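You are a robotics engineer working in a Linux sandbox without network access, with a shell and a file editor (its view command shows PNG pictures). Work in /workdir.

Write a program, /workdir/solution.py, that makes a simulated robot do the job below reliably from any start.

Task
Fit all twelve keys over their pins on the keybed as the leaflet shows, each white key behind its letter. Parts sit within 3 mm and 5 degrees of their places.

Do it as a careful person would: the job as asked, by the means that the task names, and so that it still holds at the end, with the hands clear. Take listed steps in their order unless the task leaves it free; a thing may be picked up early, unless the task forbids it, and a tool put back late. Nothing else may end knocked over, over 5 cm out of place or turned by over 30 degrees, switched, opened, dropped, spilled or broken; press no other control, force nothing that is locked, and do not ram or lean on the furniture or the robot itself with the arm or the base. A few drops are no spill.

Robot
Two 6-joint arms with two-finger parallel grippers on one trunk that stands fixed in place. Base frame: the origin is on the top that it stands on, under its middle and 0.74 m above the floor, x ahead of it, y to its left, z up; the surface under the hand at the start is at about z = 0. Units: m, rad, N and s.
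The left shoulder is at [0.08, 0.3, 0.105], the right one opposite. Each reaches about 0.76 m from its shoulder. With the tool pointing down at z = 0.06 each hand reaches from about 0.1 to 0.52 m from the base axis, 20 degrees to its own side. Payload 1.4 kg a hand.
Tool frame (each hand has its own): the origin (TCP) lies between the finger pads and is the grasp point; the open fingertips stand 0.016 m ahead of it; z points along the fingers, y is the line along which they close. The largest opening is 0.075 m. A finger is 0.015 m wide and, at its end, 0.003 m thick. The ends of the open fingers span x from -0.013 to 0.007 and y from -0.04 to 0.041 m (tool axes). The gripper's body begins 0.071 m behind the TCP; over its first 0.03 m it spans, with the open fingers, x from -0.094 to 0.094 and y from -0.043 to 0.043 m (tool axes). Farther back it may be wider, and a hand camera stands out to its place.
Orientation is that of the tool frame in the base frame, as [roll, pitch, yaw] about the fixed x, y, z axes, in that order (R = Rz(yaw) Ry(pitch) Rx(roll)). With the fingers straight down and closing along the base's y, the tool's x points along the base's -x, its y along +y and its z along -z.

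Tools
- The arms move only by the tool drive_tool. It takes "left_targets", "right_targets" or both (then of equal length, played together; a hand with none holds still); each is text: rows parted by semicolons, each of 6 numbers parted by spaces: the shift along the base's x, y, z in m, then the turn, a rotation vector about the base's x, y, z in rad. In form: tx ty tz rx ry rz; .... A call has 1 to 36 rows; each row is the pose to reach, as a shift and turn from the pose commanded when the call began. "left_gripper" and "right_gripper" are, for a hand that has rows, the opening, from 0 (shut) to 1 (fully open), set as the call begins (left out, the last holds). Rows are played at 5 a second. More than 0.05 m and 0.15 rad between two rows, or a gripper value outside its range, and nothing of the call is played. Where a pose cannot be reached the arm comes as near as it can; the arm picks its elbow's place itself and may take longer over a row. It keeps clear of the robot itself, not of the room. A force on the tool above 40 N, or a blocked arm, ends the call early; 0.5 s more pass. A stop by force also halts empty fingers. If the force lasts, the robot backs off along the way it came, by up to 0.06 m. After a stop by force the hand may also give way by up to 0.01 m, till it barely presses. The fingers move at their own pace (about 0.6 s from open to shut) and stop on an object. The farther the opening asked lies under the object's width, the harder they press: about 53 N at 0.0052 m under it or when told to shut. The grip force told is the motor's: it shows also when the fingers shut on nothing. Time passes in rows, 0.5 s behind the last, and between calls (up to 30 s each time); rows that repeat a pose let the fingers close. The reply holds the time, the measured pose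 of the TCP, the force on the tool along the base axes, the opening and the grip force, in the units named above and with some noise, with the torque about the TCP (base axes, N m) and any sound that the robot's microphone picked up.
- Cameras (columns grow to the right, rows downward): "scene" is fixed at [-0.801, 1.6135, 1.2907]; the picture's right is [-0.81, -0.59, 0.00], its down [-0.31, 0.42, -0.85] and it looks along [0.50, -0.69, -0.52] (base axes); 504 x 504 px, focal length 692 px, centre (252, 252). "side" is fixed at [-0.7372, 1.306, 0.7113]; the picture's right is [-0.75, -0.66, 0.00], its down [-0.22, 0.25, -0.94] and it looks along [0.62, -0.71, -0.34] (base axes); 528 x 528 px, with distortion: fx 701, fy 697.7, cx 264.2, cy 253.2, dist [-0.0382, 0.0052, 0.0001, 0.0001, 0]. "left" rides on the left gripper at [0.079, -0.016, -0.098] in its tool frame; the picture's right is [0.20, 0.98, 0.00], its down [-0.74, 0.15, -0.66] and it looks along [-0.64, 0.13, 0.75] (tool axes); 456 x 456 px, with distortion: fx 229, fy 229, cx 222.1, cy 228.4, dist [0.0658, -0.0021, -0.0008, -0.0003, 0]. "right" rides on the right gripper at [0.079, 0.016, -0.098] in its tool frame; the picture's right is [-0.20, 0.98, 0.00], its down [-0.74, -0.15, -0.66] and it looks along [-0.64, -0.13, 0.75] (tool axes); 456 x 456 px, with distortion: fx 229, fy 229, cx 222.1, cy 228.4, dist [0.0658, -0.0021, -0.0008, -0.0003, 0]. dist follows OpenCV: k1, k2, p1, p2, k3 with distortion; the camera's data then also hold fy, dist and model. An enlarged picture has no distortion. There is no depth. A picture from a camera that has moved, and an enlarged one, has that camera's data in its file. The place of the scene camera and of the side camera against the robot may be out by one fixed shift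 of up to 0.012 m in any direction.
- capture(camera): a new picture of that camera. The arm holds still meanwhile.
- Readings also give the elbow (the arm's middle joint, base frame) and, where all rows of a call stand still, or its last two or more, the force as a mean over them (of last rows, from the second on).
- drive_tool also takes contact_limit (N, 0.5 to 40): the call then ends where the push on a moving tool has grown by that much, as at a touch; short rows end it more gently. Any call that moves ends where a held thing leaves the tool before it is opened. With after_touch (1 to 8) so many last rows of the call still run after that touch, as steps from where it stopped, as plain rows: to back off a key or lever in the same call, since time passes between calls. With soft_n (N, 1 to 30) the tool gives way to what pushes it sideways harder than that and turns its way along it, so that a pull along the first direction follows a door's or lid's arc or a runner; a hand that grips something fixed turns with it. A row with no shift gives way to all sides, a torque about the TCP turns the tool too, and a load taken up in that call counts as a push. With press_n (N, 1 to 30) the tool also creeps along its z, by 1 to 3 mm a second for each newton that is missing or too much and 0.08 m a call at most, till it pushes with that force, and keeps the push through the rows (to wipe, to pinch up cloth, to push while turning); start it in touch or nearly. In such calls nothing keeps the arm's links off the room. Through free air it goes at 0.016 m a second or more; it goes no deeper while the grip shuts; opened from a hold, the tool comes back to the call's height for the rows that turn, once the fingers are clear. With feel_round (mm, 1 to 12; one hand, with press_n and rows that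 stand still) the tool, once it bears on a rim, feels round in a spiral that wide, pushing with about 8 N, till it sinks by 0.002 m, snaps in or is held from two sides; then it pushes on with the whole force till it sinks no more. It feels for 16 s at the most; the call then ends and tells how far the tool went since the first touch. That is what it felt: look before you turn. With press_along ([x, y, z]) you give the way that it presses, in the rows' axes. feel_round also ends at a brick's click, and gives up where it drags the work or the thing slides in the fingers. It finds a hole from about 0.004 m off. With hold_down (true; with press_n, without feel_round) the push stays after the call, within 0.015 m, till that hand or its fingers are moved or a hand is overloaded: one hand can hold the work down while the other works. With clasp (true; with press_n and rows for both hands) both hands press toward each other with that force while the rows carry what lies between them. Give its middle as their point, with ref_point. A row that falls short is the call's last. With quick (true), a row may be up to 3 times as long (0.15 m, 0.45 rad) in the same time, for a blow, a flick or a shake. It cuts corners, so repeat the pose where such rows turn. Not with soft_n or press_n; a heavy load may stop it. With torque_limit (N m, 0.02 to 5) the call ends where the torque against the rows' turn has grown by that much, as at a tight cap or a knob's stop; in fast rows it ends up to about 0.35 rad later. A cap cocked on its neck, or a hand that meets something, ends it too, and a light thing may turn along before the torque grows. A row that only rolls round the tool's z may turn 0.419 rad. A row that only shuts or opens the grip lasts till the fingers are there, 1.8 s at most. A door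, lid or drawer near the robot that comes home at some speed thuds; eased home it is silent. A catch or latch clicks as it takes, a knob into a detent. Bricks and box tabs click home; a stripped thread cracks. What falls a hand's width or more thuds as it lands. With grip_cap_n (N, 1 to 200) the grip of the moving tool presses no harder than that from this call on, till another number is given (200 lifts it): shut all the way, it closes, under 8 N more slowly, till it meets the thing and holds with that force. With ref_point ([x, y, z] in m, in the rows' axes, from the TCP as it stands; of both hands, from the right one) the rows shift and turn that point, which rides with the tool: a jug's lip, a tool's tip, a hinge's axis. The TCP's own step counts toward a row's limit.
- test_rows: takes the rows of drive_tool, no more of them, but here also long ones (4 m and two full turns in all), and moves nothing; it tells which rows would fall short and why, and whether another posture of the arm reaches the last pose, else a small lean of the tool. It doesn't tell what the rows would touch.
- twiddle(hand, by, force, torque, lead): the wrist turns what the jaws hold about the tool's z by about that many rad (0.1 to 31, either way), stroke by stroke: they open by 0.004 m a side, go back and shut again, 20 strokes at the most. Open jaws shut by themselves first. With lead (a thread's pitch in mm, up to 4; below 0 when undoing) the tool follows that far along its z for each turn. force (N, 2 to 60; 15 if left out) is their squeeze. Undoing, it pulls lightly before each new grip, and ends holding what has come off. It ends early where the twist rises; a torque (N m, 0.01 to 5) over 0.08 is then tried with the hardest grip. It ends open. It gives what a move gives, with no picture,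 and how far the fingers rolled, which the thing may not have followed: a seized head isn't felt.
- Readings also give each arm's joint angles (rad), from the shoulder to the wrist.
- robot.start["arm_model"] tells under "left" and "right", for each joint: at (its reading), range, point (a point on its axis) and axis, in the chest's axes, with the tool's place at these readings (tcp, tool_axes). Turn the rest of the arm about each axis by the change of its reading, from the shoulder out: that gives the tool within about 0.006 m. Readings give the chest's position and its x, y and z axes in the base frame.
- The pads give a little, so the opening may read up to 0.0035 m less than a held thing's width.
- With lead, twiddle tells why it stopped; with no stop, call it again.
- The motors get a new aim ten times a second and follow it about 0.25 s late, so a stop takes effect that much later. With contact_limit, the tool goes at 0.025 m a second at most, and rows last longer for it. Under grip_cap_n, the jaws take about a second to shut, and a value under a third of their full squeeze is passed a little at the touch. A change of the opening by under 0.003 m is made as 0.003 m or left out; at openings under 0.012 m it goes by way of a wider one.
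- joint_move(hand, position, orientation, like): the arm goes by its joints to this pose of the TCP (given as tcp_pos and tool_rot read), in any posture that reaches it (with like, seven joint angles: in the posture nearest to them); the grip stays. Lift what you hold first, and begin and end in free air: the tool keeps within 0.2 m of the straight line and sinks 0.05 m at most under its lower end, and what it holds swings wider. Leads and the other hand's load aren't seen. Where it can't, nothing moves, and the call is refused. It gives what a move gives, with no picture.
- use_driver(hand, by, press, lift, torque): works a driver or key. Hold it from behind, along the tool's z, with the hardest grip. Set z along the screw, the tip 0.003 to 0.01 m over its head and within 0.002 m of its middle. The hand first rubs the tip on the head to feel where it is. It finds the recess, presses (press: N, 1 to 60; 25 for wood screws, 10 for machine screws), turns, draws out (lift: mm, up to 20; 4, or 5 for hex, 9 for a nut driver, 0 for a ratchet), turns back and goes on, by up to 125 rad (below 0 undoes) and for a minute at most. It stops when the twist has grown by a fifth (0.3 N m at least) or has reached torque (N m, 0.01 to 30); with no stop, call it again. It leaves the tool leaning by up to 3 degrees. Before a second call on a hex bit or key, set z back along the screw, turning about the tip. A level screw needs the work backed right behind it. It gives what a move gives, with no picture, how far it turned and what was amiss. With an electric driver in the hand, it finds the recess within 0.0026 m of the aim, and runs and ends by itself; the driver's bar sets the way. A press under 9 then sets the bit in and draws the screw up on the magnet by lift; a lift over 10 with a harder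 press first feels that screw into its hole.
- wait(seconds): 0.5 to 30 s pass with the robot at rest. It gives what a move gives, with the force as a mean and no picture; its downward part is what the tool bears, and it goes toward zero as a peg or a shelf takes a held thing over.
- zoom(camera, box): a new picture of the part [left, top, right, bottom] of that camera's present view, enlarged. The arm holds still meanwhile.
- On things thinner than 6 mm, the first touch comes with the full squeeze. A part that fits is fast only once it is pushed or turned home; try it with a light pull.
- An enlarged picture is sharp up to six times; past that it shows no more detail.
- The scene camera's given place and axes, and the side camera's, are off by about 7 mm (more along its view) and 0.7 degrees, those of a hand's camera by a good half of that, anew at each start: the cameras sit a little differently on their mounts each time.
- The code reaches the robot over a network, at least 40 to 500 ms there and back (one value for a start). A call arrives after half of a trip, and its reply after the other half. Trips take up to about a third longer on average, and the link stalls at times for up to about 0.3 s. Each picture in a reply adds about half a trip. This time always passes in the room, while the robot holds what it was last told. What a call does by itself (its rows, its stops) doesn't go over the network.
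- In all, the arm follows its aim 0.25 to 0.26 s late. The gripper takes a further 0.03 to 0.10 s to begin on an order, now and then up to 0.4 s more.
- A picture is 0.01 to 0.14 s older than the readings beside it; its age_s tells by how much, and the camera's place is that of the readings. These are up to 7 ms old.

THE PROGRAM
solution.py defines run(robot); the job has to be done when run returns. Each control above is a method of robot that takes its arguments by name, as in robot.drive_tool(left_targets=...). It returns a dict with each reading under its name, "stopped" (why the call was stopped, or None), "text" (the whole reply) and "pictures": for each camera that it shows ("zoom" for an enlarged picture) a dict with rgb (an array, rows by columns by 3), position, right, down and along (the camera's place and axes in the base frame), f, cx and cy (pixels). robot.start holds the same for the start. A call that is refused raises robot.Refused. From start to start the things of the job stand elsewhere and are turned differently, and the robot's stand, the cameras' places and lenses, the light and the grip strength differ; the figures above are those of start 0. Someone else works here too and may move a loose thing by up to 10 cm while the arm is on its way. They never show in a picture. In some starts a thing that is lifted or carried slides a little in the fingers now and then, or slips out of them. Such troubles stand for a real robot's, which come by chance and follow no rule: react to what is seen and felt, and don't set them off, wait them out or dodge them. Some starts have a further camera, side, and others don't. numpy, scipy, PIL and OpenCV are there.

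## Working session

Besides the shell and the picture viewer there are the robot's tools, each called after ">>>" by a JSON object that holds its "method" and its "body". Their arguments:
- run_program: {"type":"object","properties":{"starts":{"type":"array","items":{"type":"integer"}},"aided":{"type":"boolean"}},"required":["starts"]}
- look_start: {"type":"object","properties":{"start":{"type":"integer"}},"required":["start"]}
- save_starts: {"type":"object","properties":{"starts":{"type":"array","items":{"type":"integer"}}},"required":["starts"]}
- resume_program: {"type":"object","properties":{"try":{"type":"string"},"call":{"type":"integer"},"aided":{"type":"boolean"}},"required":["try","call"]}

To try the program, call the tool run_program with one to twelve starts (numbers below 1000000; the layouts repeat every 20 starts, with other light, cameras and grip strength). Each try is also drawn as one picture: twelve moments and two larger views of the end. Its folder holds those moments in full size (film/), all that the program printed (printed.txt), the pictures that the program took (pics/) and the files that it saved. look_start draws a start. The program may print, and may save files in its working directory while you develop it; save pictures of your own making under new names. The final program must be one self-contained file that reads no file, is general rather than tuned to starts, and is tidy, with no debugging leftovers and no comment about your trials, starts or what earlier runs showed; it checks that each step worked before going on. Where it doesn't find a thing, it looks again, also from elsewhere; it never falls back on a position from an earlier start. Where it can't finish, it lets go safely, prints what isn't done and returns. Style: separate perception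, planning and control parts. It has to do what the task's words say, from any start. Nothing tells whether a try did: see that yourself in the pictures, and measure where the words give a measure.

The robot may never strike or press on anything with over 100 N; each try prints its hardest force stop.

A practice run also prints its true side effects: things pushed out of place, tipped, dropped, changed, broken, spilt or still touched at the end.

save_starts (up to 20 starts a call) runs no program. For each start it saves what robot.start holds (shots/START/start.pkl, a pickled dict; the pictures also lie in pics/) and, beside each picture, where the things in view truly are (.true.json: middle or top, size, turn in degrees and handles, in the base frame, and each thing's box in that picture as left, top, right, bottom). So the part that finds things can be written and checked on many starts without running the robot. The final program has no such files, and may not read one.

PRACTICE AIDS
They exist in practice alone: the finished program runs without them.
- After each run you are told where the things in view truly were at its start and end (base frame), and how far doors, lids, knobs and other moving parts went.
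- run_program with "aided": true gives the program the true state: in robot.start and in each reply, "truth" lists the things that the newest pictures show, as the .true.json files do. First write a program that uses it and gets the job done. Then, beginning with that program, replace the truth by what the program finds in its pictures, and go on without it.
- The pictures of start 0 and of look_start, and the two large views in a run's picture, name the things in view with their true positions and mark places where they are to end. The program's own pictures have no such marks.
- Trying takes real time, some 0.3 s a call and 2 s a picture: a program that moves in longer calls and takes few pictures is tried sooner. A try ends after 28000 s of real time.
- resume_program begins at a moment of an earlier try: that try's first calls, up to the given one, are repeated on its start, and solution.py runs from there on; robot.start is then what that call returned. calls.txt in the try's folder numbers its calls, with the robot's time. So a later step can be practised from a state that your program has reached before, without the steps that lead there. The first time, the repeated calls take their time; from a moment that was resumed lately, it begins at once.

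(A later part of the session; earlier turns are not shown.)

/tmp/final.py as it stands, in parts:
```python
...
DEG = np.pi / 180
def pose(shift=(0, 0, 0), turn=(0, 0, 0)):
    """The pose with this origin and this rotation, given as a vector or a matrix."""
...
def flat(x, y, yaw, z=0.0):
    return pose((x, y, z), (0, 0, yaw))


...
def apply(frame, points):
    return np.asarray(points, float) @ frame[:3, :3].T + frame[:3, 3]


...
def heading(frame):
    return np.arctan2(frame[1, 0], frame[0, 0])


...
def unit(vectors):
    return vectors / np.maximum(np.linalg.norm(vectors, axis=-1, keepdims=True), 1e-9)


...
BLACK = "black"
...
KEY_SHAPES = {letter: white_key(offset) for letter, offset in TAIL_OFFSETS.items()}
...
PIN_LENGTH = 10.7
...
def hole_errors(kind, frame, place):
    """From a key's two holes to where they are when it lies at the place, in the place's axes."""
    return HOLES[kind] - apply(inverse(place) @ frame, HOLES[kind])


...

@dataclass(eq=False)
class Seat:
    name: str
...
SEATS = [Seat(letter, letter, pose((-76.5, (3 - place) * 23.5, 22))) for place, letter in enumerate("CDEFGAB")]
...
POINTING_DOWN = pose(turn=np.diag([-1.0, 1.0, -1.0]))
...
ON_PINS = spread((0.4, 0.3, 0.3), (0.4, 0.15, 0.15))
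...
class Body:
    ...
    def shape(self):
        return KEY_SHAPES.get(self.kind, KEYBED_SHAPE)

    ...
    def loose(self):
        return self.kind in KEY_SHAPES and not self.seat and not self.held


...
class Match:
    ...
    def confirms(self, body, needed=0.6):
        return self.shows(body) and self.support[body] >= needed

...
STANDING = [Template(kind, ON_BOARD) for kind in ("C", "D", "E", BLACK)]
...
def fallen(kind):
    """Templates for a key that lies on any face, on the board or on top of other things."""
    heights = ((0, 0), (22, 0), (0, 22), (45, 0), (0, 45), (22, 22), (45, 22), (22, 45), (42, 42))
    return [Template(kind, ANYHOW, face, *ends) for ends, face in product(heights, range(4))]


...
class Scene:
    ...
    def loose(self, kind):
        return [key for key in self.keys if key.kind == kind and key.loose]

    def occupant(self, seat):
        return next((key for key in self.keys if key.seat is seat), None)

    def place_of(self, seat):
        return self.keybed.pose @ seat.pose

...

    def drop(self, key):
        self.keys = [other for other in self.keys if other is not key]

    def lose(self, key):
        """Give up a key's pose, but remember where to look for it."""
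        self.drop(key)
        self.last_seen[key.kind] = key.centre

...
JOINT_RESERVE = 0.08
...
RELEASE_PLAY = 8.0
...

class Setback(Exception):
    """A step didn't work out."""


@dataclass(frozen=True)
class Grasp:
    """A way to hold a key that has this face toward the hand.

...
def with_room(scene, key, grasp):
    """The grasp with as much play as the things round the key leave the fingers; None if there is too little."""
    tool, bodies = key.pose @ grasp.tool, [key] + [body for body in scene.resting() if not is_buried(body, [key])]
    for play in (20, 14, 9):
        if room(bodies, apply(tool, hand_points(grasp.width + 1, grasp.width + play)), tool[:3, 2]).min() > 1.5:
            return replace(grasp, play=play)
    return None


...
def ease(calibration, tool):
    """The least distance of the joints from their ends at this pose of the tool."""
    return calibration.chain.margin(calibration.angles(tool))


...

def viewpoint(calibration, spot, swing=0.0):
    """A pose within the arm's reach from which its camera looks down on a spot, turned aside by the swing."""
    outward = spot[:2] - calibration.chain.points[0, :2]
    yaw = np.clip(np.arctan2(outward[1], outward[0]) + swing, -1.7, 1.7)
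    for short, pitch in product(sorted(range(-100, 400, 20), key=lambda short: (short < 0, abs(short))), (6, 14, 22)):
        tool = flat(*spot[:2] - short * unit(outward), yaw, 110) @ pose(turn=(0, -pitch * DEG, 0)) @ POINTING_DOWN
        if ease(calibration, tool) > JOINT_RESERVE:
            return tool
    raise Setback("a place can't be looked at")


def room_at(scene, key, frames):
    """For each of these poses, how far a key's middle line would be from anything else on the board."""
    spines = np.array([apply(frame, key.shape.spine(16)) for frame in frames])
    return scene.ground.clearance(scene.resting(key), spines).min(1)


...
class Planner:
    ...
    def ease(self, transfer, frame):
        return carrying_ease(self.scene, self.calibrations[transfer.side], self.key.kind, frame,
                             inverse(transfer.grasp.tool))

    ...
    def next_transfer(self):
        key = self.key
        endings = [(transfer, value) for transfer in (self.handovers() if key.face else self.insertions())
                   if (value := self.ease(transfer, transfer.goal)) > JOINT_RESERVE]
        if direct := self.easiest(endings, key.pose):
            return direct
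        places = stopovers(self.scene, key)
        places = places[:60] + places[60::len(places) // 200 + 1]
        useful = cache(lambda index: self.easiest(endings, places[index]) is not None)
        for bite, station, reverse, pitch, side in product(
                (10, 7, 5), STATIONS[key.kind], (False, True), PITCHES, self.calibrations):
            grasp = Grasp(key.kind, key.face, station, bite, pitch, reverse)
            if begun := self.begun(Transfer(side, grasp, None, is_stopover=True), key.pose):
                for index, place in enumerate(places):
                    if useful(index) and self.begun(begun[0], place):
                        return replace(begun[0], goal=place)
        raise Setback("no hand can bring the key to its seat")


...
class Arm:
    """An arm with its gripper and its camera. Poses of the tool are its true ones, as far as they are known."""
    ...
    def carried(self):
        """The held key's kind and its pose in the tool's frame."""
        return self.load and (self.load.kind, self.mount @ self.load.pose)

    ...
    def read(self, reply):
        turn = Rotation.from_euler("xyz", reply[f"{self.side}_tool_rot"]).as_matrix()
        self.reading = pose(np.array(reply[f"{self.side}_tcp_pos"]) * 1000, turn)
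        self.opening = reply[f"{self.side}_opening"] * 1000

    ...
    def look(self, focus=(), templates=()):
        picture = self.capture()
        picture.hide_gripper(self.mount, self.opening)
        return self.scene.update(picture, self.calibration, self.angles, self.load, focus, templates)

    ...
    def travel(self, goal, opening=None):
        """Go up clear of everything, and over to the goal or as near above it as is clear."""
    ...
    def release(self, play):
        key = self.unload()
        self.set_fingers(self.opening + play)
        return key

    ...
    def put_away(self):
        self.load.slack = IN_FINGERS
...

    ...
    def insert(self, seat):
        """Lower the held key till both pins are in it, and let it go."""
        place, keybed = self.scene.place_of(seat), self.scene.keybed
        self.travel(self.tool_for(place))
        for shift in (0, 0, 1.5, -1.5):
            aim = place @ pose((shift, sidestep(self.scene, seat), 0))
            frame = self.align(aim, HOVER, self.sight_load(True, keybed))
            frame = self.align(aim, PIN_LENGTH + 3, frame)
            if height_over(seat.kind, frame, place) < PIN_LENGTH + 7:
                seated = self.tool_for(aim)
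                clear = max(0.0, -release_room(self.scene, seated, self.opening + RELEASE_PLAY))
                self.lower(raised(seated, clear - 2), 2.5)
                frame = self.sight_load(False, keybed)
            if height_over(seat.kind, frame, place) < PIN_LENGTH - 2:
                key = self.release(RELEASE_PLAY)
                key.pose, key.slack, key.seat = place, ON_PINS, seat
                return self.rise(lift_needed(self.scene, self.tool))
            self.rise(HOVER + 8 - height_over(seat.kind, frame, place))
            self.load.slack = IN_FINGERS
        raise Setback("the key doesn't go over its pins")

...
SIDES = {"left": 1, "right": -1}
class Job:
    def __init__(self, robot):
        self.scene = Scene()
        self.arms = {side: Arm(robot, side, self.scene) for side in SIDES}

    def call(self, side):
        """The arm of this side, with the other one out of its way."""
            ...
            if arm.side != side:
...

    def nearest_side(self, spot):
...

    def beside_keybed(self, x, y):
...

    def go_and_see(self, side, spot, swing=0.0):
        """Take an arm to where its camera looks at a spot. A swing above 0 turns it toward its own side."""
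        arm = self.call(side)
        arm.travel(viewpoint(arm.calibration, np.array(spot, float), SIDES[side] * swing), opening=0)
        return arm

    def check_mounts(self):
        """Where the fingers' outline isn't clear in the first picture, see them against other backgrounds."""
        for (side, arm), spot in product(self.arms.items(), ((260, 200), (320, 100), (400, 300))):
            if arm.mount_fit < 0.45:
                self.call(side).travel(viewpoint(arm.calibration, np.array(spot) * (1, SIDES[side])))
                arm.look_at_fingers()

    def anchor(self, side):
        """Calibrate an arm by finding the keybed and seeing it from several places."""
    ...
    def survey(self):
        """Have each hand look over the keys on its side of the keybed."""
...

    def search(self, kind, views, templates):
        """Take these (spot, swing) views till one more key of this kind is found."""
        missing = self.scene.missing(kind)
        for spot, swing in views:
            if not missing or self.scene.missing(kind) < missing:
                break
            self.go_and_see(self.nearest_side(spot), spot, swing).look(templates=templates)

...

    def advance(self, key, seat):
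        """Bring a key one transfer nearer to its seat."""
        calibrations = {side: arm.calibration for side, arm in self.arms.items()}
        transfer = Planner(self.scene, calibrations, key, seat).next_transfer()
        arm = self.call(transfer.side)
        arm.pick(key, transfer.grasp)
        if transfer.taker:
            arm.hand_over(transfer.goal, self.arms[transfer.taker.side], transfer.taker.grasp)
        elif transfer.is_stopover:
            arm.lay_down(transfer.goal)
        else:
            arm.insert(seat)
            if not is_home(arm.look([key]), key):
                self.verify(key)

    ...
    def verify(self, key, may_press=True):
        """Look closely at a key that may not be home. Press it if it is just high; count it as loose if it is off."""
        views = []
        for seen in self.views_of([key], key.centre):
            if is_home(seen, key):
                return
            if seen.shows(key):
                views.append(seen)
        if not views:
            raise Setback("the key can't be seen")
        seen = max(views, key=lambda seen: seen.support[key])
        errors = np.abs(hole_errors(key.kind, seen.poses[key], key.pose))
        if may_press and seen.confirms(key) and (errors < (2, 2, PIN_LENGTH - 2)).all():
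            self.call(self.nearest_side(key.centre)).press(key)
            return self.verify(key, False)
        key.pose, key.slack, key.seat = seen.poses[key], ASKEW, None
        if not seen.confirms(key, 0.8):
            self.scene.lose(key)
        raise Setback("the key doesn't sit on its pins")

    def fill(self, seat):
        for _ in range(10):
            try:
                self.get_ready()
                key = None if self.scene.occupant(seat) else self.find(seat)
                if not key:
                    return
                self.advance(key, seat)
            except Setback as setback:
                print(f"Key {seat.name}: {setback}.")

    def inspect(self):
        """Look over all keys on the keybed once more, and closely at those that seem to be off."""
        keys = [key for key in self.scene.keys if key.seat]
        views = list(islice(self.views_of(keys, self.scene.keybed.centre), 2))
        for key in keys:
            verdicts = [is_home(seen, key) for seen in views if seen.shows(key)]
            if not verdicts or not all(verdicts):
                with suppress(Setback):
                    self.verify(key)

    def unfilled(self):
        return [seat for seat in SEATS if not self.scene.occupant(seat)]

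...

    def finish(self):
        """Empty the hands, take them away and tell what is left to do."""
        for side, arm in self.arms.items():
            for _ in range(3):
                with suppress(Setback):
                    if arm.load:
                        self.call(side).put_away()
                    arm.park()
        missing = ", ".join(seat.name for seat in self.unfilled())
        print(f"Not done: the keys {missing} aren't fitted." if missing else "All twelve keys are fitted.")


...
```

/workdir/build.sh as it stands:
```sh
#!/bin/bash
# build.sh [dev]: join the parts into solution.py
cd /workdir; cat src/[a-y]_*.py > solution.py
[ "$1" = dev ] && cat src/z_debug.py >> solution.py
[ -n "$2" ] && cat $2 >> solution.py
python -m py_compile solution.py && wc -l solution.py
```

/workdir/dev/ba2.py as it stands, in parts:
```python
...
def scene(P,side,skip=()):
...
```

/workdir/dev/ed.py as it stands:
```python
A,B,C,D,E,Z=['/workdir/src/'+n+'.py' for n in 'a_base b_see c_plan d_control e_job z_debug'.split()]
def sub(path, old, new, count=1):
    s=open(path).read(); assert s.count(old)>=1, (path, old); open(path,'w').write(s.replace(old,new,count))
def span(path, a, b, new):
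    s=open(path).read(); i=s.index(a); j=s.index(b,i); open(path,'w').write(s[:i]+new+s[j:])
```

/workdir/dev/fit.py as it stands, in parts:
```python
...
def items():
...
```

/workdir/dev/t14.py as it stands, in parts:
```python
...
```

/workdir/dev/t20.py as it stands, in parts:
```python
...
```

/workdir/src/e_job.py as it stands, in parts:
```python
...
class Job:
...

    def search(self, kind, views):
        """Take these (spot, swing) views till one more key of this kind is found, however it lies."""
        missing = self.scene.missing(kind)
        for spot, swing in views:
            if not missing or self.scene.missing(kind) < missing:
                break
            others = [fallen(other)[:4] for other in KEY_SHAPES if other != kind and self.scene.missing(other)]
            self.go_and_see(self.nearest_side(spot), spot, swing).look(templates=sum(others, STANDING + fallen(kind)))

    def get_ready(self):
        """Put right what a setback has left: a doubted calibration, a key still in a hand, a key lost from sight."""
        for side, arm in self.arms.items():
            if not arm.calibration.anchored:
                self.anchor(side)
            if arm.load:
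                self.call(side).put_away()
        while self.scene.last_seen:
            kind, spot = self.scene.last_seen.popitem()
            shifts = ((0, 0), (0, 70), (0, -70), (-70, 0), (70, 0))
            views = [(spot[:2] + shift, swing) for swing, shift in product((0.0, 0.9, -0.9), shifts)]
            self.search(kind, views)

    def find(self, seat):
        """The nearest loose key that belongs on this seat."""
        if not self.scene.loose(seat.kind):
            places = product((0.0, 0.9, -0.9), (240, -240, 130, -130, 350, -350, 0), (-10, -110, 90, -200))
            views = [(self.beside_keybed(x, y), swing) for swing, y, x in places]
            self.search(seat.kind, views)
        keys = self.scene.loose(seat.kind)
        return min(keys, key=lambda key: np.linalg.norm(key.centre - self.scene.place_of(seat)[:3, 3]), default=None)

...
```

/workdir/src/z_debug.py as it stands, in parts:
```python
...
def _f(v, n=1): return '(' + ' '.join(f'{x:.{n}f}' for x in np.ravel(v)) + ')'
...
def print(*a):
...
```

View /workdir/pics/m.png

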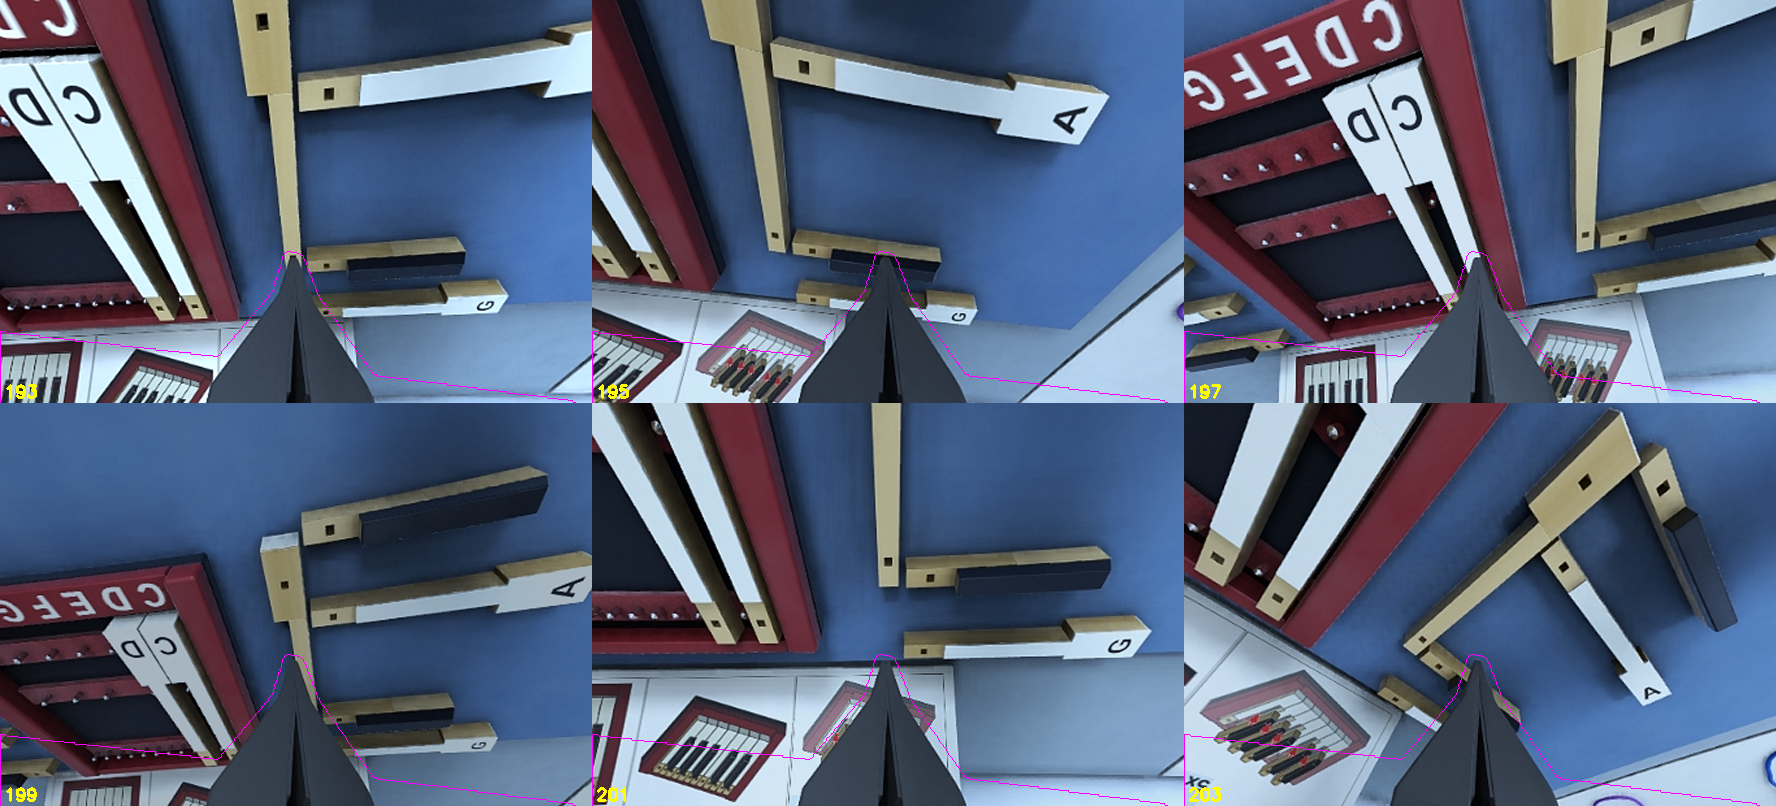

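```bash
cd /workdir; cat > /tmp/p.py <<'EOF'
exec(open('/workdir/dev/ed.py').read())
span(C,"def viewpoint(","def room_at",'''def viewpoint(calibration, spot, swing=0.0, aside=0.0):
    """A pose within the arm's reach from which its camera looks down on a spot, turned by the swing.

    A spot that lies aside is seen past the fingers, with more of what lies beyond it.
    """
    outward = spot[:2] - calibration.chain.points[0, :2]
    yaw = np.clip(np.arctan2(outward[1], outward[0]) + swing, -1.7, 1.7)
    view = flat(-0.4 * abs(aside), aside, 0, 110)
    for short, pitch in product(sorted(range(-100, 400, 20), key=lambda short: (short < 0, abs(short))), (6, 14, 22)):
        tool = flat(*spot[:2] - short * unit(outward), yaw) @ view @ pose(turn=(0, -pitch * DEG, 0)) @ POINTING_DOWN
        if ease(calibration, tool) > JOINT_RESERVE:
            return tool
    raise Setback("a place can't be looked at")


''')
sub(C,"for play in (20, 14, 9):","for play in (20, 14, 9, 6.5):")
sub(C,'''class Setback(Exception):
    """A step didn't work out."""
''','''class Setback(Exception):
    """A step didn't work out."""


class Stuck(Setback):
    """A key lies so that no hand can bring it to its seat."""
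''')
sub(C,'raise Setback("no hand can bring the key to its seat")','raise Stuck("no hand can bring the key to its seat")')
span(E,"    def go_and_see(","    def check_mounts",'''    def go_and_see(self, side, spot, swing=0.0, aside=0.0):
        """Take an arm to where its camera looks at a spot. A swing above 0 turns it toward its own side."""
        arm = self.call(side)
        arm.travel(viewpoint(arm.calibration, np.array(spot, float), SIDES[side] * swing, aside), opening=0)
        return arm

''')
span(E,"    def search(self","    def advance(",'''    def search(self, kind, views):
        """Take these (spot, swing, aside) views till one more key of this kind is found, however it lies."""
        missing = self.scene.missing(kind)
        for view in views:
            if not missing or self.scene.missing(kind) < missing:
                break
            others = [fallen(other)[:4] for other in KEY_SHAPES if other != kind and self.scene.missing(other)]
            self.go_and_see(self.nearest_side(view[0]), *view).look(templates=sum(others, STANDING + fallen(kind)))

    def get_ready(self):
        """Put right what a setback has left: a doubted calibration, a key still in a hand, a key lost from sight."""
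        for side, arm in self.arms.items():
            if not arm.calibration.anchored:
                self.anchor(side)
            if arm.load:
                self.call(side).put_away()
        while self.scene.last_seen:
            kind, spot = self.scene.last_seen.popitem()
            spots = spot[:2] + np.array([(0, 0), (-60, 0), (60, 0)])
            self.search(kind, product(spots, (0.0, 0.8, -0.8), (60, -60)))

    def find(self, seat):
        """The nearest loose key that belongs on this seat and isn't known to be stuck."""
        if not self.scene.loose(seat.kind):
            places = product((0.0, 0.9, -0.9), (240, -240, 130, -130, 350, -350, 0), (-10, -110, 90, -200))
            self.search(seat.kind, [(self.beside_keybed(x, y), swing) for swing, y, x in places])
        keys = [key for key in self.scene.loose(seat.kind) if key not in self.stuck]
        return min(keys, key=lambda key: np.linalg.norm(key.centre - self.scene.place_of(seat)[:3, 3]), default=None)

''')
sub(E,'''        self.arms = {side: Arm(robot, side, self.scene) for side in SIDES}
''','''        self.arms = {side: Arm(robot, side, self.scene) for side in SIDES}
        self.stuck = []
''')
sub(E,'''        calibrations = {side: arm.calibration for side, arm in self.arms.items()}
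        transfer =''','''        if is_over_pins(key.kind, key.pose, self.scene.place_of(seat)):
            self.scene.fit(key, seat)
            return self.verify(key)
        calibrations = {side: arm.calibration for side, arm in self.arms.items()}
        transfer =''')
sub(E,'''        errors = np.abs(hole_errors(key.kind, seen.poses[key], key.pose))
        if may_press and seen.confirms(key) and (errors < (2, 2, PIN_LENGTH - 2)).all():
''','''        if may_press and seen.confirms(key) and is_over_pins(key.kind, seen.poses[key], key.pose):
''')
sub(A,'''@dataclass(eq=False)
class Seat:''','''def is_over_pins(kind, frame, place):
    """Whether both pins of a place are in the holes of a key at this pose."""
    return (np.abs(hole_errors(kind, frame, place)) < (2, 2, PIN_LENGTH - 2)).all()


@dataclass(eq=False)
class Seat:''')
sub(B,'''    def drop(self, key):''','''    def fit(self, key, seat):
        key.pose, key.slack, key.seat = self.place_of(seat), ON_PINS, seat

    def drop(self, key):''')
sub(D,'''                key = self.release(RELEASE_PLAY)
                key.pose, key.slack, key.seat = place, ON_PINS, seat
''','''                self.scene.fit(self.release(RELEASE_PLAY), seat)
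''')
span(E,"    def fill(self","    def inspect",'''    def fill(self, seat):
        for _ in range(12):
            try:
                self.get_ready()
                key = None if self.scene.occupant(seat) else self.find(seat)
                if not key:
                    return
                self.advance(key, seat)
            except Setback as setback:
                print(f"Key {seat.name}: {setback}.")
                if isinstance(setback, Stuck):
                    self.stuck.append(key)

''')
span(E,"    def unfilled(self)","    def finish",'''    def unfilled(self, seats):
        return [seat for seat in seats if not self.scene.occupant(seat)]

    def work(self):
        """The white keys come first. Keys that give trouble are found afresh and tried again after the others."""
        self.check_mounts()
        self.survey()
        for seats in [[seat for seat in SEATS if seat.kind != BLACK]] * 2 + [SEATS] * 2:
            if self.unfilled(seats):
                while self.stuck:
                    self.scene.lose(self.stuck.pop())
                for seat in self.unfilled(seats):
                    self.fill(seat)
                self.inspect()

''')
sub(E,"for seat in self.unfilled())","for seat in self.unfilled(SEATS))")
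EOF
python /tmp/p.py
cat > exp/e9.py <<'EOF'

# experiment: let go of each key at most once, at a random moment of the carry, to practise the recovery
_play0 = Arm.play
RNG = [None]; DROPPED = []; SEAT = [None]
_fill1 = Job.fill
def fill(s, seat):
    SEAT[0] = seat; return _fill1(s, seat)
Job.fill = fill
def play(s, readings, opening=None, **o):
    RNG[0] = RNG[0] or np.random.default_rng(int(np.asarray(s.robot.start['pictures']['left']['rgb']).sum()))
    far = np.linalg.norm(readings[-1][:2, 3] - readings[0][:2, 3]) > 40
    if s.load and SEAT[0] not in DROPPED and len(readings) > 3 and RNG[0].random() < (0.5 if far else 0.04):
        i = RNG[0].integers(1, len(readings) - 1); DROPPED.append(SEAT[0])
        _play0(s, readings[:i], **o)
        key = s.load; f = s.tool @ s.carried[1]; print('DROP', key.kind, _f(apply(f, key.shape.centre), 0), 'yaw %.0f' % (heading(f) / DEG)); s.load = None
        _play0(s, readings[i:i + 2], s.opening + 6); s.load = key
        return _play0(s, [s.command] * 4, 0)
    return _play0(s, readings, opening, **o)
Arm.play = play
EOF
export OMP_NUM_THREADS=1 OPENBLAS_NUM_THREADS=1
cat src/[a-y]_*.py > /tmp/final.py; python dev/undef.py /tmp/final.py; awk 'length>120' /tmp/final.py
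(python dev/t20.py 016_start{13,22,23} 018_start{100,101,102,103} 015_start{13,14,15} > /tmp/o1.txt 2>&1 &);  python dev/t20.py 016_start{6,40} 018_start{104,105,120,25} 015_start{17,18,19,20} > /tmp/o2.txt 2>&1; sleep 10; cat /tmp/o1.txt /tmp/o2.txt | cut -c1-200
```

```text
unused {'run', 'white_key'}
unused methods []
016_start13 23s 12 ABCDEFGbbbbb []
016_start22 24s 12 ABCDEFGbbbbb ['28:bl59/0.74']
016_start23 30s 12 ABCDEFGbbbbb ['28:bl67/0.62']
018_start100 29s 12 ABCDEFGbbbbb []
018_start101 21s 12 ABCDEFGbbbbb []
018_start102 30s 12 ABCDEFGbbbbb ['28:bl48/0.64']
018_start103 28s 12 ABCDEFGbbbbb []
015_start13 20s 9 CDEFGbbbb ['7:ke150/0.54', '9:ke59/0.48', '11:ke53/0.08', '14:C232/0.52', '18:ke220/0.29', '20:ke200/0.43', '22:ke44/0.55']
015_start14 14s 12 ABCDEFGbbbbb []
015_start15 22s 12 ABCDEFGbbbbb []
016_start6 25s 12 ABCDEFGbbbbb ['32:bl44/0.68']
016_start40 26s 12 ABCDEFGbbbbb []
018_start104 31s 12 ABCDEFGbbbbb []
018_start105 27s 12 ABCDEFGbbbbb ['28:bl51/0.73']
018_start120 26s 12 ABCDEFGbbbbb []
018_start25 38s 12 ABCDEFGbbbbb []
015_start17 18s 12 ABCDEFGbbbbb []
015_start18 16s 12 ABCDEFGbbbbb []
015_start19 16s 12 ABCDEFGbbbbb []
015_start20 23s 12 ABCDEFGbbbbb []
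```

```bash
cd /workdir; ./build.sh dev exp/e9.py
```

```text
1905 solution.py
```

>>> {"method": "run_program", "body": {"starts": [121,122,123,124,125,126,127,140], "aided": true}}

```text
start 121: the program ran to its end; ended at 1303 s after 580 calls; force stops 0; side effects: none; picture: runs/019_start121/film.png
truly, at the start (base frame, m): white piano key middle [0.385, 0.318, 0.022], turned -180.0 degrees; white piano key middle [0.33, -0.178, 0.022], turned 0.0 degrees; white piano key middle [0.22, 0.318, 0.022], turned -180.0 degrees; white piano key middle [0.44, -0.178, 0.022], turned 0.0 degrees; white piano key middle [0.495, 0.318, 0.022], turned -180.0 degrees; white piano key middle [0.33, 0.318, 0.022], turned -180.0 degrees; white piano key middle [0.275, -0.178, 0.022], turned 0.0 degrees; black piano key middle [0.275, 0.293, 0.028], turned -180.0 degrees; black piano key middle [0.44, 0.293, 0.028], turned -180.0 degrees; black piano key middle [0.22, -0.153, 0.028], turned 0.0 degrees; black piano key middle [0.385, -0.153, 0.028], turned 0.0 degrees; black piano key middle [0.495, -0.153, 0.028], turned 0.0 degrees; keybed frame middle [0.382, 0.07, 0.03], turned -90.0 degrees; keybed kit board middle [0.345, 0.07, 0.006], turned -90.0 degrees; keybed leaflet middle [0.63, 0.098, 0.133], turned -90.0 degrees; address label middle [0.32, -0.66, 0.075], turned -90.0 degrees
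truly, at the end (base frame, m): white piano key middle [0.388, 0.141, 0.044], turned -90.0 degrees; white piano key middle [0.388, 0.117, 0.044], turned -90.0 degrees; white piano key middle [0.388, 0.094, 0.044], turned -90.0 degrees; white piano key middle [0.388, 0.07, 0.044], turned -90.0 degrees; white piano key middle [0.388, 0.046, 0.044], turned -90.0 degrees; white piano key middle [0.388, 0.023, 0.044], turned -90.0 degrees; white piano key middle [0.387, -0.001, 0.044], turned -90.0 degrees; black piano key middle [0.412, 0.131, 0.05], turned -90.0 degrees; black piano key middle [0.412, 0.103, 0.05], turned -90.0 degrees; black piano key middle [0.412, 0.035, 0.05], turned -90.0 degrees; black piano key middle [0.412, 0.062, 0.05], turned -90.0 degrees; black piano key middle [0.412, 0.008, 0.05], turned -90.0 degrees; keybed frame middle [0.382, 0.07, 0.03], turned -90.0 degrees; keybed kit board middle [0.345, 0.07, 0.006], turned -90.0 degrees; blue patch lead middle [0.255, 0.689, 0.003]; address label middle [0.32, -0.66, 0.075], turned -90.0 degrees
12 messages [580] All twelve keys are fitted.

start 122: the program ran to its end; ended at 1761 s after 634 calls; force stops 0; side effects: none; picture: runs/019_start122/film.png
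truly, at the start (base frame, m): white piano key middle [0.385, 0.318, 0.022], turned -180.0 degrees; white piano key middle [0.33, -0.178, 0.022], turned 0.0 degrees; white piano key middle [0.22, 0.318, 0.022], turned -180.0 degrees; white piano key middle [0.44, -0.178, 0.022], turned 0.0 degrees; white piano key middle [0.495, 0.318, 0.022], turned -180.0 degrees; white piano key middle [0.33, 0.318, 0.022], turned -180.0 degrees; white piano key middle [0.275, -0.178, 0.022], turned 0.0 degrees; black piano key middle [0.275, 0.293, 0.028], turned -180.0 degrees; black piano key middle [0.44, 0.293, 0.028], turned -180.0 degrees; black piano key middle [0.22, -0.153, 0.028], turned 0.0 degrees; black piano key middle [0.385, -0.153, 0.028], turned 0.0 degrees; black piano key middle [0.495, -0.153, 0.028], turned 0.0 degrees; keybed frame middle [0.382, 0.07, 0.03], turned -90.0 degrees; keybed kit board middle [0.345, 0.07, 0.006], turned -90.0 degrees; keybed leaflet middle [0.63, 0.07, 0.133], turned -90.0 degrees; purple patch lead middle [0.465, 0.689, 0.003]
truly, at the end (base frame, m): white piano key middle [0.388, 0.14, 0.044], turned -90.0 degrees; white piano key middle [0.388, 0.117, 0.044], turned -90.0 degrees; white piano key middle [0.388, 0.093, 0.044], turned -90.0 degrees; white piano key middle [0.388, 0.07, 0.044], turned -90.0 degrees; white piano key middle [0.388, 0.046, 0.044], turned -90.0 degrees; white piano key middle [0.388, 0.023, 0.044], turned -90.0 degrees; white piano key middle [0.387, 0.0, 0.044], turned -90.0 degrees; black piano key middle [0.412, 0.131, 0.05], turned -90.0 degrees; black piano key middle [0.412, 0.103, 0.05], turned -90.0 degrees; black piano key middle [0.412, 0.035, 0.05], turned -90.0 degrees; black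 piano key middle [0.412, 0.061, 0.05], turned -90.0 degrees; black piano key middle [0.412, 0.008, 0.05], turned -90.0 degrees; keybed frame middle [0.382, 0.07, 0.03], turned -90.0 degrees; keybed kit board middle [0.345, 0.07, 0.006], turned -90.0 degrees; address label middle [0.32, -0.66, 0.075], turned -90.0 degrees; label feeder middle [0.346, -0.66, 0.038], turned -90.0 degrees
23 messages [634] All twelve keys are fitted.

start 123: the program ran to its end; ended at 3569 s after 1298 calls; force stops 1, the hardest at 41 N; side effects: none; picture: runs/019_start123/film.png
truly, at the start (base frame, m): white piano key middle [0.385, 0.318, 0.022], turned -180.0 degrees; white piano key middle [0.33, -0.178, 0.022], turned 0.0 degrees; white piano key middle [0.22, 0.318, 0.022], turned -180.0 degrees; white piano key middle [0.44, -0.178, 0.022], turned 0.0 degrees; white piano key middle [0.495, 0.318, 0.022], turned -180.0 degrees; white piano key middle [0.33, 0.318, 0.022], turned -180.0 degrees; white piano key middle [0.275, -0.178, 0.022], turned 0.0 degrees; black piano key middle [0.275, 0.293, 0.028], turned -180.0 degrees; black piano key middle [0.44, 0.293, 0.028], turned -180.0 degrees; black piano key middle [0.22, -0.153, 0.028], turned 0.0 degrees; black piano key middle [0.385, -0.153, 0.028], turned 0.0 degrees; black piano key middle [0.495, -0.153, 0.028], turned 0.0 degrees; keybed frame middle [0.382, 0.07, 0.03], turned -90.0 degrees; keybed kit board middle [0.345, 0.07, 0.006], turned -90.0 degrees; keybed leaflet middle [0.63, 0.07, 0.133], turned -90.0 degrees; address label middle [0.32, -0.66, 0.075], turned -90.0 degrees
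truly, at the end (base frame, m): white piano key middle [0.388, 0.141, 0.044], turned -90.0 degrees; white piano key middle [0.388, 0.118, 0.044], turned -90.0 degrees; white piano key middle [0.387, 0.094, 0.044], turned -90.0 degrees; white piano key middle [0.388, 0.071, 0.044], turned -90.0 degrees; white piano key middle [0.387, 0.047, 0.044], turned -90.0 degrees; white piano key middle [0.387, 0.024, 0.044], turned -90.0 degrees; white piano key middle [0.387, 0.0, 0.044], turned -90.0 degrees; black piano key middle [0.413, 0.132, 0.05], turned -90.0 degrees; black piano key middle [0.412, 0.103, 0.05], turned -90.0 degrees; black piano key middle [0.413, 0.008, 0.05], turned -90.0 degrees; black piano key middle [0.413, 0.062, 0.05], turned -90.0 degrees; black piano key middle [0.413, 0.035, 0.05], turned -90.0 degrees; keybed frame middle [0.382, 0.071, 0.03], turned -90.0 degrees; keybed kit board middle [0.345, 0.07, 0.006], turned -90.0 degrees; address label middle [0.32, -0.66, 0.075], turned -90.0 degrees; label feeder middle [0.346, -0.66, 0.038], turned -90.0 degrees
26 messages [1298] Not done: the keys F sharp aren't fitted.

start 124: the program ran to its end; ended at 1409 s after 575 calls; force stops 0; side effects: none; picture: runs/019_start124/film.png
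truly, at the start (base frame, m): white piano key middle [0.385, 0.318, 0.022], turned -180.0 degrees; white piano key middle [0.33, -0.178, 0.022], turned 0.0 degrees; white piano key middle [0.22, 0.318, 0.022], turned -180.0 degrees; white piano key middle [0.44, -0.178, 0.022], turned 0.0 degrees; white piano key middle [0.495, 0.318, 0.022], turned -180.0 degrees; white piano key middle [0.33, 0.318, 0.022], turned -180.0 degrees; white piano key middle [0.275, -0.178, 0.022], turned 0.0 degrees; black piano key middle [0.275, 0.293, 0.028], turned -180.0 degrees; black piano key middle [0.44, 0.293, 0.028], turned -180.0 degrees; black piano key middle [0.22, -0.153, 0.028], turned 0.0 degrees; black piano key middle [0.385, -0.153, 0.028], turned 0.0 degrees; black piano key middle [0.495, -0.153, 0.028], turned 0.0 degrees; keybed frame middle [0.382, 0.07, 0.03], turned -90.0 degrees; keybed kit board middle [0.345, 0.07, 0.006], turned -90.0 degrees; keybed leaflet middle [0.63, 0.07, 0.133], turned -90.0 degrees; address label middle [0.32, -0.66, 0.075], turned -90.0 degrees
truly, at the end (base frame, m): white piano key middle [0.388, 0.141, 0.044], turned -90.0 degrees; white piano key middle [0.388, 0.117, 0.044], turned -90.0 degrees; white piano key middle [0.388, 0.094, 0.044], turned -90.0 degrees; white piano key middle [0.388, 0.07, 0.044], turned -90.0 degrees; white piano key middle [0.388, 0.046, 0.044], turned -90.0 degrees; white piano key middle [0.388, 0.023, 0.044], turned -90.0 degrees; white piano key middle [0.387, -0.001, 0.044], turned -90.0 degrees; black piano key middle [0.412, 0.131, 0.05], turned -90.0 degrees; black piano key middle [0.412, 0.103, 0.05], turned -90.0 degrees; black piano key middle [0.412, 0.035, 0.05], turned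 -90.0 degrees; black piano key middle [0.412, 0.062, 0.05], turned -90.0 degrees; black piano key middle [0.414, 0.015, 0.061], turned -90.0 degrees; keybed frame middle [0.382, 0.07, 0.03], turned -90.0 degrees; keybed kit board middle [0.345, 0.07, 0.006], turned -90.0 degrees; address label middle [0.32, -0.66, 0.075], turned -90.0 degrees; label feeder middle [0.346, -0.66, 0.038], turned -90.0 degrees
18 messages [575] Not done: the keys A sharp aren't fitted.

start 125: the program ran to its end; ended at 6149 s after 1825 calls; force stops 4, the hardest at 41 N; side effects: none; picture: runs/019_start125/film.png
truly, at the start (base frame, m): white piano key middle [0.385, 0.318, 0.022], turned -180.0 degrees; white piano key middle [0.33, -0.178, 0.022], turned 0.0 degrees; white piano key middle [0.22, 0.318, 0.022], turned -180.0 degrees; white piano key middle [0.44, -0.178, 0.022], turned 0.0 degrees; white piano key middle [0.495, 0.318, 0.022], turned -180.0 degrees; white piano key middle [0.33, 0.318, 0.022], turned -180.0 degrees; white piano key middle [0.275, -0.178, 0.022], turned 0.0 degrees; black piano key middle [0.275, 0.293, 0.028], turned -180.0 degrees; black piano key middle [0.44, 0.293, 0.028], turned -180.0 degrees; black piano key middle [0.22, -0.153, 0.028], turned 0.0 degrees; black piano key middle [0.385, -0.153, 0.028], turned 0.0 degrees; black piano key middle [0.495, -0.153, 0.028], turned 0.0 degrees; keybed frame middle [0.382, 0.07, 0.03], turned -90.0 degrees; keybed kit board middle [0.345, 0.07, 0.006], turned -90.0 degrees; keybed leaflet middle [0.63, 0.07, 0.133], turned -90.0 degrees; address label middle [0.32, -0.66, 0.075], turned -90.0 degrees
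truly, at the end (base frame, m): white piano key middle [0.389, 0.142, 0.044], turned -90.0 degrees; white piano key middle [0.389, 0.119, 0.044], turned -90.0 degrees; white piano key middle [0.388, 0.095, 0.044], turned -90.0 degrees; white piano key middle [0.388, 0.072, 0.044], turned -90.0 degrees; white piano key middle [0.388, 0.048, 0.044], turned -90.0 degrees; white piano key middle [0.388, 0.025, 0.044], turned -90.0 degrees; white piano key middle [0.389, 0.001, 0.044], turned -90.0 degrees; black piano key middle [0.413, 0.133, 0.05], turned -90.0 degrees; black piano key middle [0.414, 0.105, 0.05], turned -90.0 degrees; black piano key middle [0.413, 0.036, 0.05], turned -91.0 degrees; black piano key middle [0.413, 0.063, 0.05], turned -91.0 degrees; black piano key middle [0.413, 0.009, 0.05], turned -90.0 degrees; keybed frame middle [0.383, 0.072, 0.03], turned -90.0 degrees; keybed kit board middle [0.346, 0.071, 0.006], turned -90.0 degrees; address label middle [0.32, -0.66, 0.075], turned -90.0 degrees; label feeder middle [0.346, -0.66, 0.038], turned -90.0 degrees
34 messages [1825] Not done: the keys C sharp, A sharp aren't fitted.

start 126: the program ran to its end; ended at 1378 s after 612 calls; force stops 0; side effects: none; picture: runs/019_start126/film.png
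truly, at the start (base frame, m): white piano key middle [0.385, 0.318, 0.022], turned -180.0 degrees; white piano key middle [0.33, -0.178, 0.022], turned 0.0 degrees; white piano key middle [0.22, 0.318, 0.022], turned -180.0 degrees; white piano key middle [0.44, -0.178, 0.022], turned 0.0 degrees; white piano key middle [0.495, 0.318, 0.022], turned -180.0 degrees; white piano key middle [0.33, 0.318, 0.022], turned -180.0 degrees; white piano key middle [0.275, -0.178, 0.022], turned 0.0 degrees; black piano key middle [0.275, 0.293, 0.028], turned -180.0 degrees; black piano key middle [0.44, 0.293, 0.028], turned -180.0 degrees; black piano key middle [0.22, -0.153, 0.028], turned 0.0 degrees; black piano key middle [0.385, -0.153, 0.028], turned 0.0 degrees; black piano key middle [0.495, -0.153, 0.028], turned 0.0 degrees; keybed frame middle [0.382, 0.07, 0.03], turned -90.0 degrees; keybed kit board middle [0.345, 0.07, 0.006], turned -90.0 degrees; keybed leaflet middle [0.63, 0.07, 0.133], turned -90.0 degrees; address label middle [0.32, -0.66, 0.075], turned -90.0 degrees
truly, at the end (base frame, m): white piano key middle [0.387, 0.14, 0.044], turned -90.0 degrees; white piano key middle [0.388, 0.117, 0.044], turned -90.0 degrees; white piano key middle [0.387, 0.094, 0.044], turned -90.0 degrees; white piano key middle [0.387, 0.07, 0.044], turned -90.0 degrees; white piano key middle [0.387, 0.046, 0.044], turned -90.0 degrees; white piano key middle [0.388, 0.023, 0.044], turned -90.0 degrees; white piano key middle [0.387, 0.0, 0.044], turned -90.0 degrees; black piano key middle [0.412, 0.131, 0.05], turned -90.0 degrees; black piano key middle [0.412, 0.102, 0.05], turned -90.0 degrees; black piano key middle [0.412, 0.035, 0.05], turned -90.0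 degrees; black piano key middle [0.412, 0.062, 0.05], turned -90.0 degrees; black piano key middle [0.412, 0.008, 0.05], turned -90.0 degrees; keybed frame middle [0.382, 0.07, 0.03], turned -90.0 degrees; keybed kit board middle [0.345, 0.07, 0.006], turned -90.0 degrees; address label middle [0.32, -0.66, 0.075], turned -90.0 degrees; label feeder middle [0.346, -0.66, 0.038], turned -90.0 degrees
19 messages [612] All twelve keys are fitted.

start 127: the program ran to its end; ended at 1789 s after 916 calls; force stops 0; side effects: none; picture: runs/019_start127/film.png
truly, at the start (base frame, m): white piano key middle [0.385, 0.318, 0.022], turned -180.0 degrees; white piano key middle [0.33, -0.178, 0.022], turned 0.0 degrees; white piano key middle [0.22, 0.318, 0.022], turned -180.0 degrees; white piano key middle [0.44, -0.178, 0.022], turned 0.0 degrees; white piano key middle [0.495, 0.318, 0.022], turned -180.0 degrees; white piano key middle [0.33, 0.318, 0.022], turned -180.0 degrees; white piano key middle [0.275, -0.178, 0.022], turned 0.0 degrees; black piano key middle [0.275, 0.293, 0.028], turned -180.0 degrees; black piano key middle [0.44, 0.293, 0.028], turned -180.0 degrees; black piano key middle [0.22, -0.153, 0.028], turned 0.0 degrees; black piano key middle [0.385, -0.153, 0.028], turned 0.0 degrees; black piano key middle [0.495, -0.153, 0.028], turned 0.0 degrees; keybed frame middle [0.382, 0.07, 0.03], turned -90.0 degrees; keybed kit board middle [0.345, 0.07, 0.006], turned -90.0 degrees; keybed leaflet middle [0.63, 0.07, 0.133], turned -90.0 degrees; address label middle [0.32, -0.66, 0.075], turned -90.0 degrees
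truly, at the end (base frame, m): white piano key middle [0.388, 0.141, 0.044], turned -90.0 degrees; white piano key middle [0.388, 0.117, 0.044], turned -90.0 degrees; white piano key middle [0.388, 0.094, 0.044], turned -90.0 degrees; white piano key middle [0.388, 0.07, 0.044], turned -90.0 degrees; white piano key middle [0.388, 0.047, 0.044], turned -90.0 degrees; white piano key middle [0.388, 0.023, 0.044], turned -90.0 degrees; white piano key middle [0.388, 0.0, 0.044], turned -90.0 degrees; black piano key middle [0.413, 0.103, 0.05], turned -90.0 degrees; black piano key middle [0.413, 0.131, 0.05], turned -90.0 degrees; black piano key middle [0.413, 0.035, 0.05], turned -90.0 degrees; black piano key middle [0.412, 0.062, 0.05], turned -90.0 degrees; black piano key middle [0.412, 0.008, 0.05], turned -90.0 degrees; keybed frame middle [0.382, 0.07, 0.03], turned -90.0 degrees; keybed kit board middle [0.345, 0.07, 0.006], turned -90.0 degrees; address label middle [0.32, -0.66, 0.075], turned -90.0 degrees; label feeder middle [0.346, -0.66, 0.038], turned -90.0 degrees
38 messages [916] All twelve keys are fitted.

start 140: the program ran to its end; ended at 3286 s after 1390 calls; force stops 10, the hardest at 43 N; side effects: none; picture: runs/019_start140/film.png
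truly, at the start (base frame, m): white piano key middle [0.385, 0.368, 0.022], turned -180.0 degrees; white piano key middle [0.33, -0.128, 0.022], turned 0.0 degrees; white piano key middle [0.22, 0.368, 0.022], turned -180.0 degrees; white piano key middle [0.44, -0.128, 0.022], turned 0.0 degrees; white piano key middle [0.495, 0.368, 0.022], turned -180.0 degrees; white piano key middle [0.33, 0.368, 0.022], turned -180.0 degrees; white piano key middle [0.275, -0.128, 0.022], turned 0.0 degrees; black piano key middle [0.275, 0.343, 0.028], turned -180.0 degrees; black piano key middle [0.44, 0.343, 0.028], turned -180.0 degrees; black piano key middle [0.22, -0.103, 0.028], turned 0.0 degrees; black piano key middle [0.385, -0.103, 0.028], turned 0.0 degrees; black piano key middle [0.495, -0.103, 0.028], turned 0.0 degrees; keybed frame middle [0.382, 0.12, 0.03], turned -90.0 degrees; keybed kit board middle [0.345, 0.12, 0.006], turned -90.0 degrees; keybed leaflet middle [0.636, 0.131, 0.133], turned -89.0 degrees
truly, at the end (base frame, m): white piano key middle [0.39, 0.189, 0.044], turned -90.0 degrees; white piano key middle [0.389, 0.166, 0.044], turned -90.0 degrees; white piano key middle [0.389, 0.143, 0.044], turned -90.0 degrees; white piano key middle [0.389, 0.119, 0.044], turned -90.0 degrees; white piano key middle [0.389, 0.096, 0.044], turned -90.0 degrees; white piano key middle [0.389, 0.072, 0.044], turned -90.0 degrees; white piano key middle [0.39, 0.048, 0.044], turned -90.0 degrees; black piano key middle [0.415, 0.18, 0.05], turned -90.0 degrees; black piano key middle [0.414, 0.151, 0.05], turned -90.0 degrees; black piano key middle [0.415, 0.084, 0.05], turned -90.0 degrees; black piano key middle [0.415, 0.111, 0.05], turned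 -90.0 degrees; black piano key middle [0.414, 0.057, 0.05], turned -90.0 degrees; keybed frame middle [0.384, 0.119, 0.03], turned -90.0 degrees; keybed kit board middle [0.346, 0.12, 0.006], turned -90.0 degrees; address label middle [0.32, -0.61, 0.075], turned -90.0 degrees; label feeder middle [0.346, -0.61, 0.038], turned -90.0 degrees
41 messages [1390] Not done: the keys D sharp aren't fitted.
```

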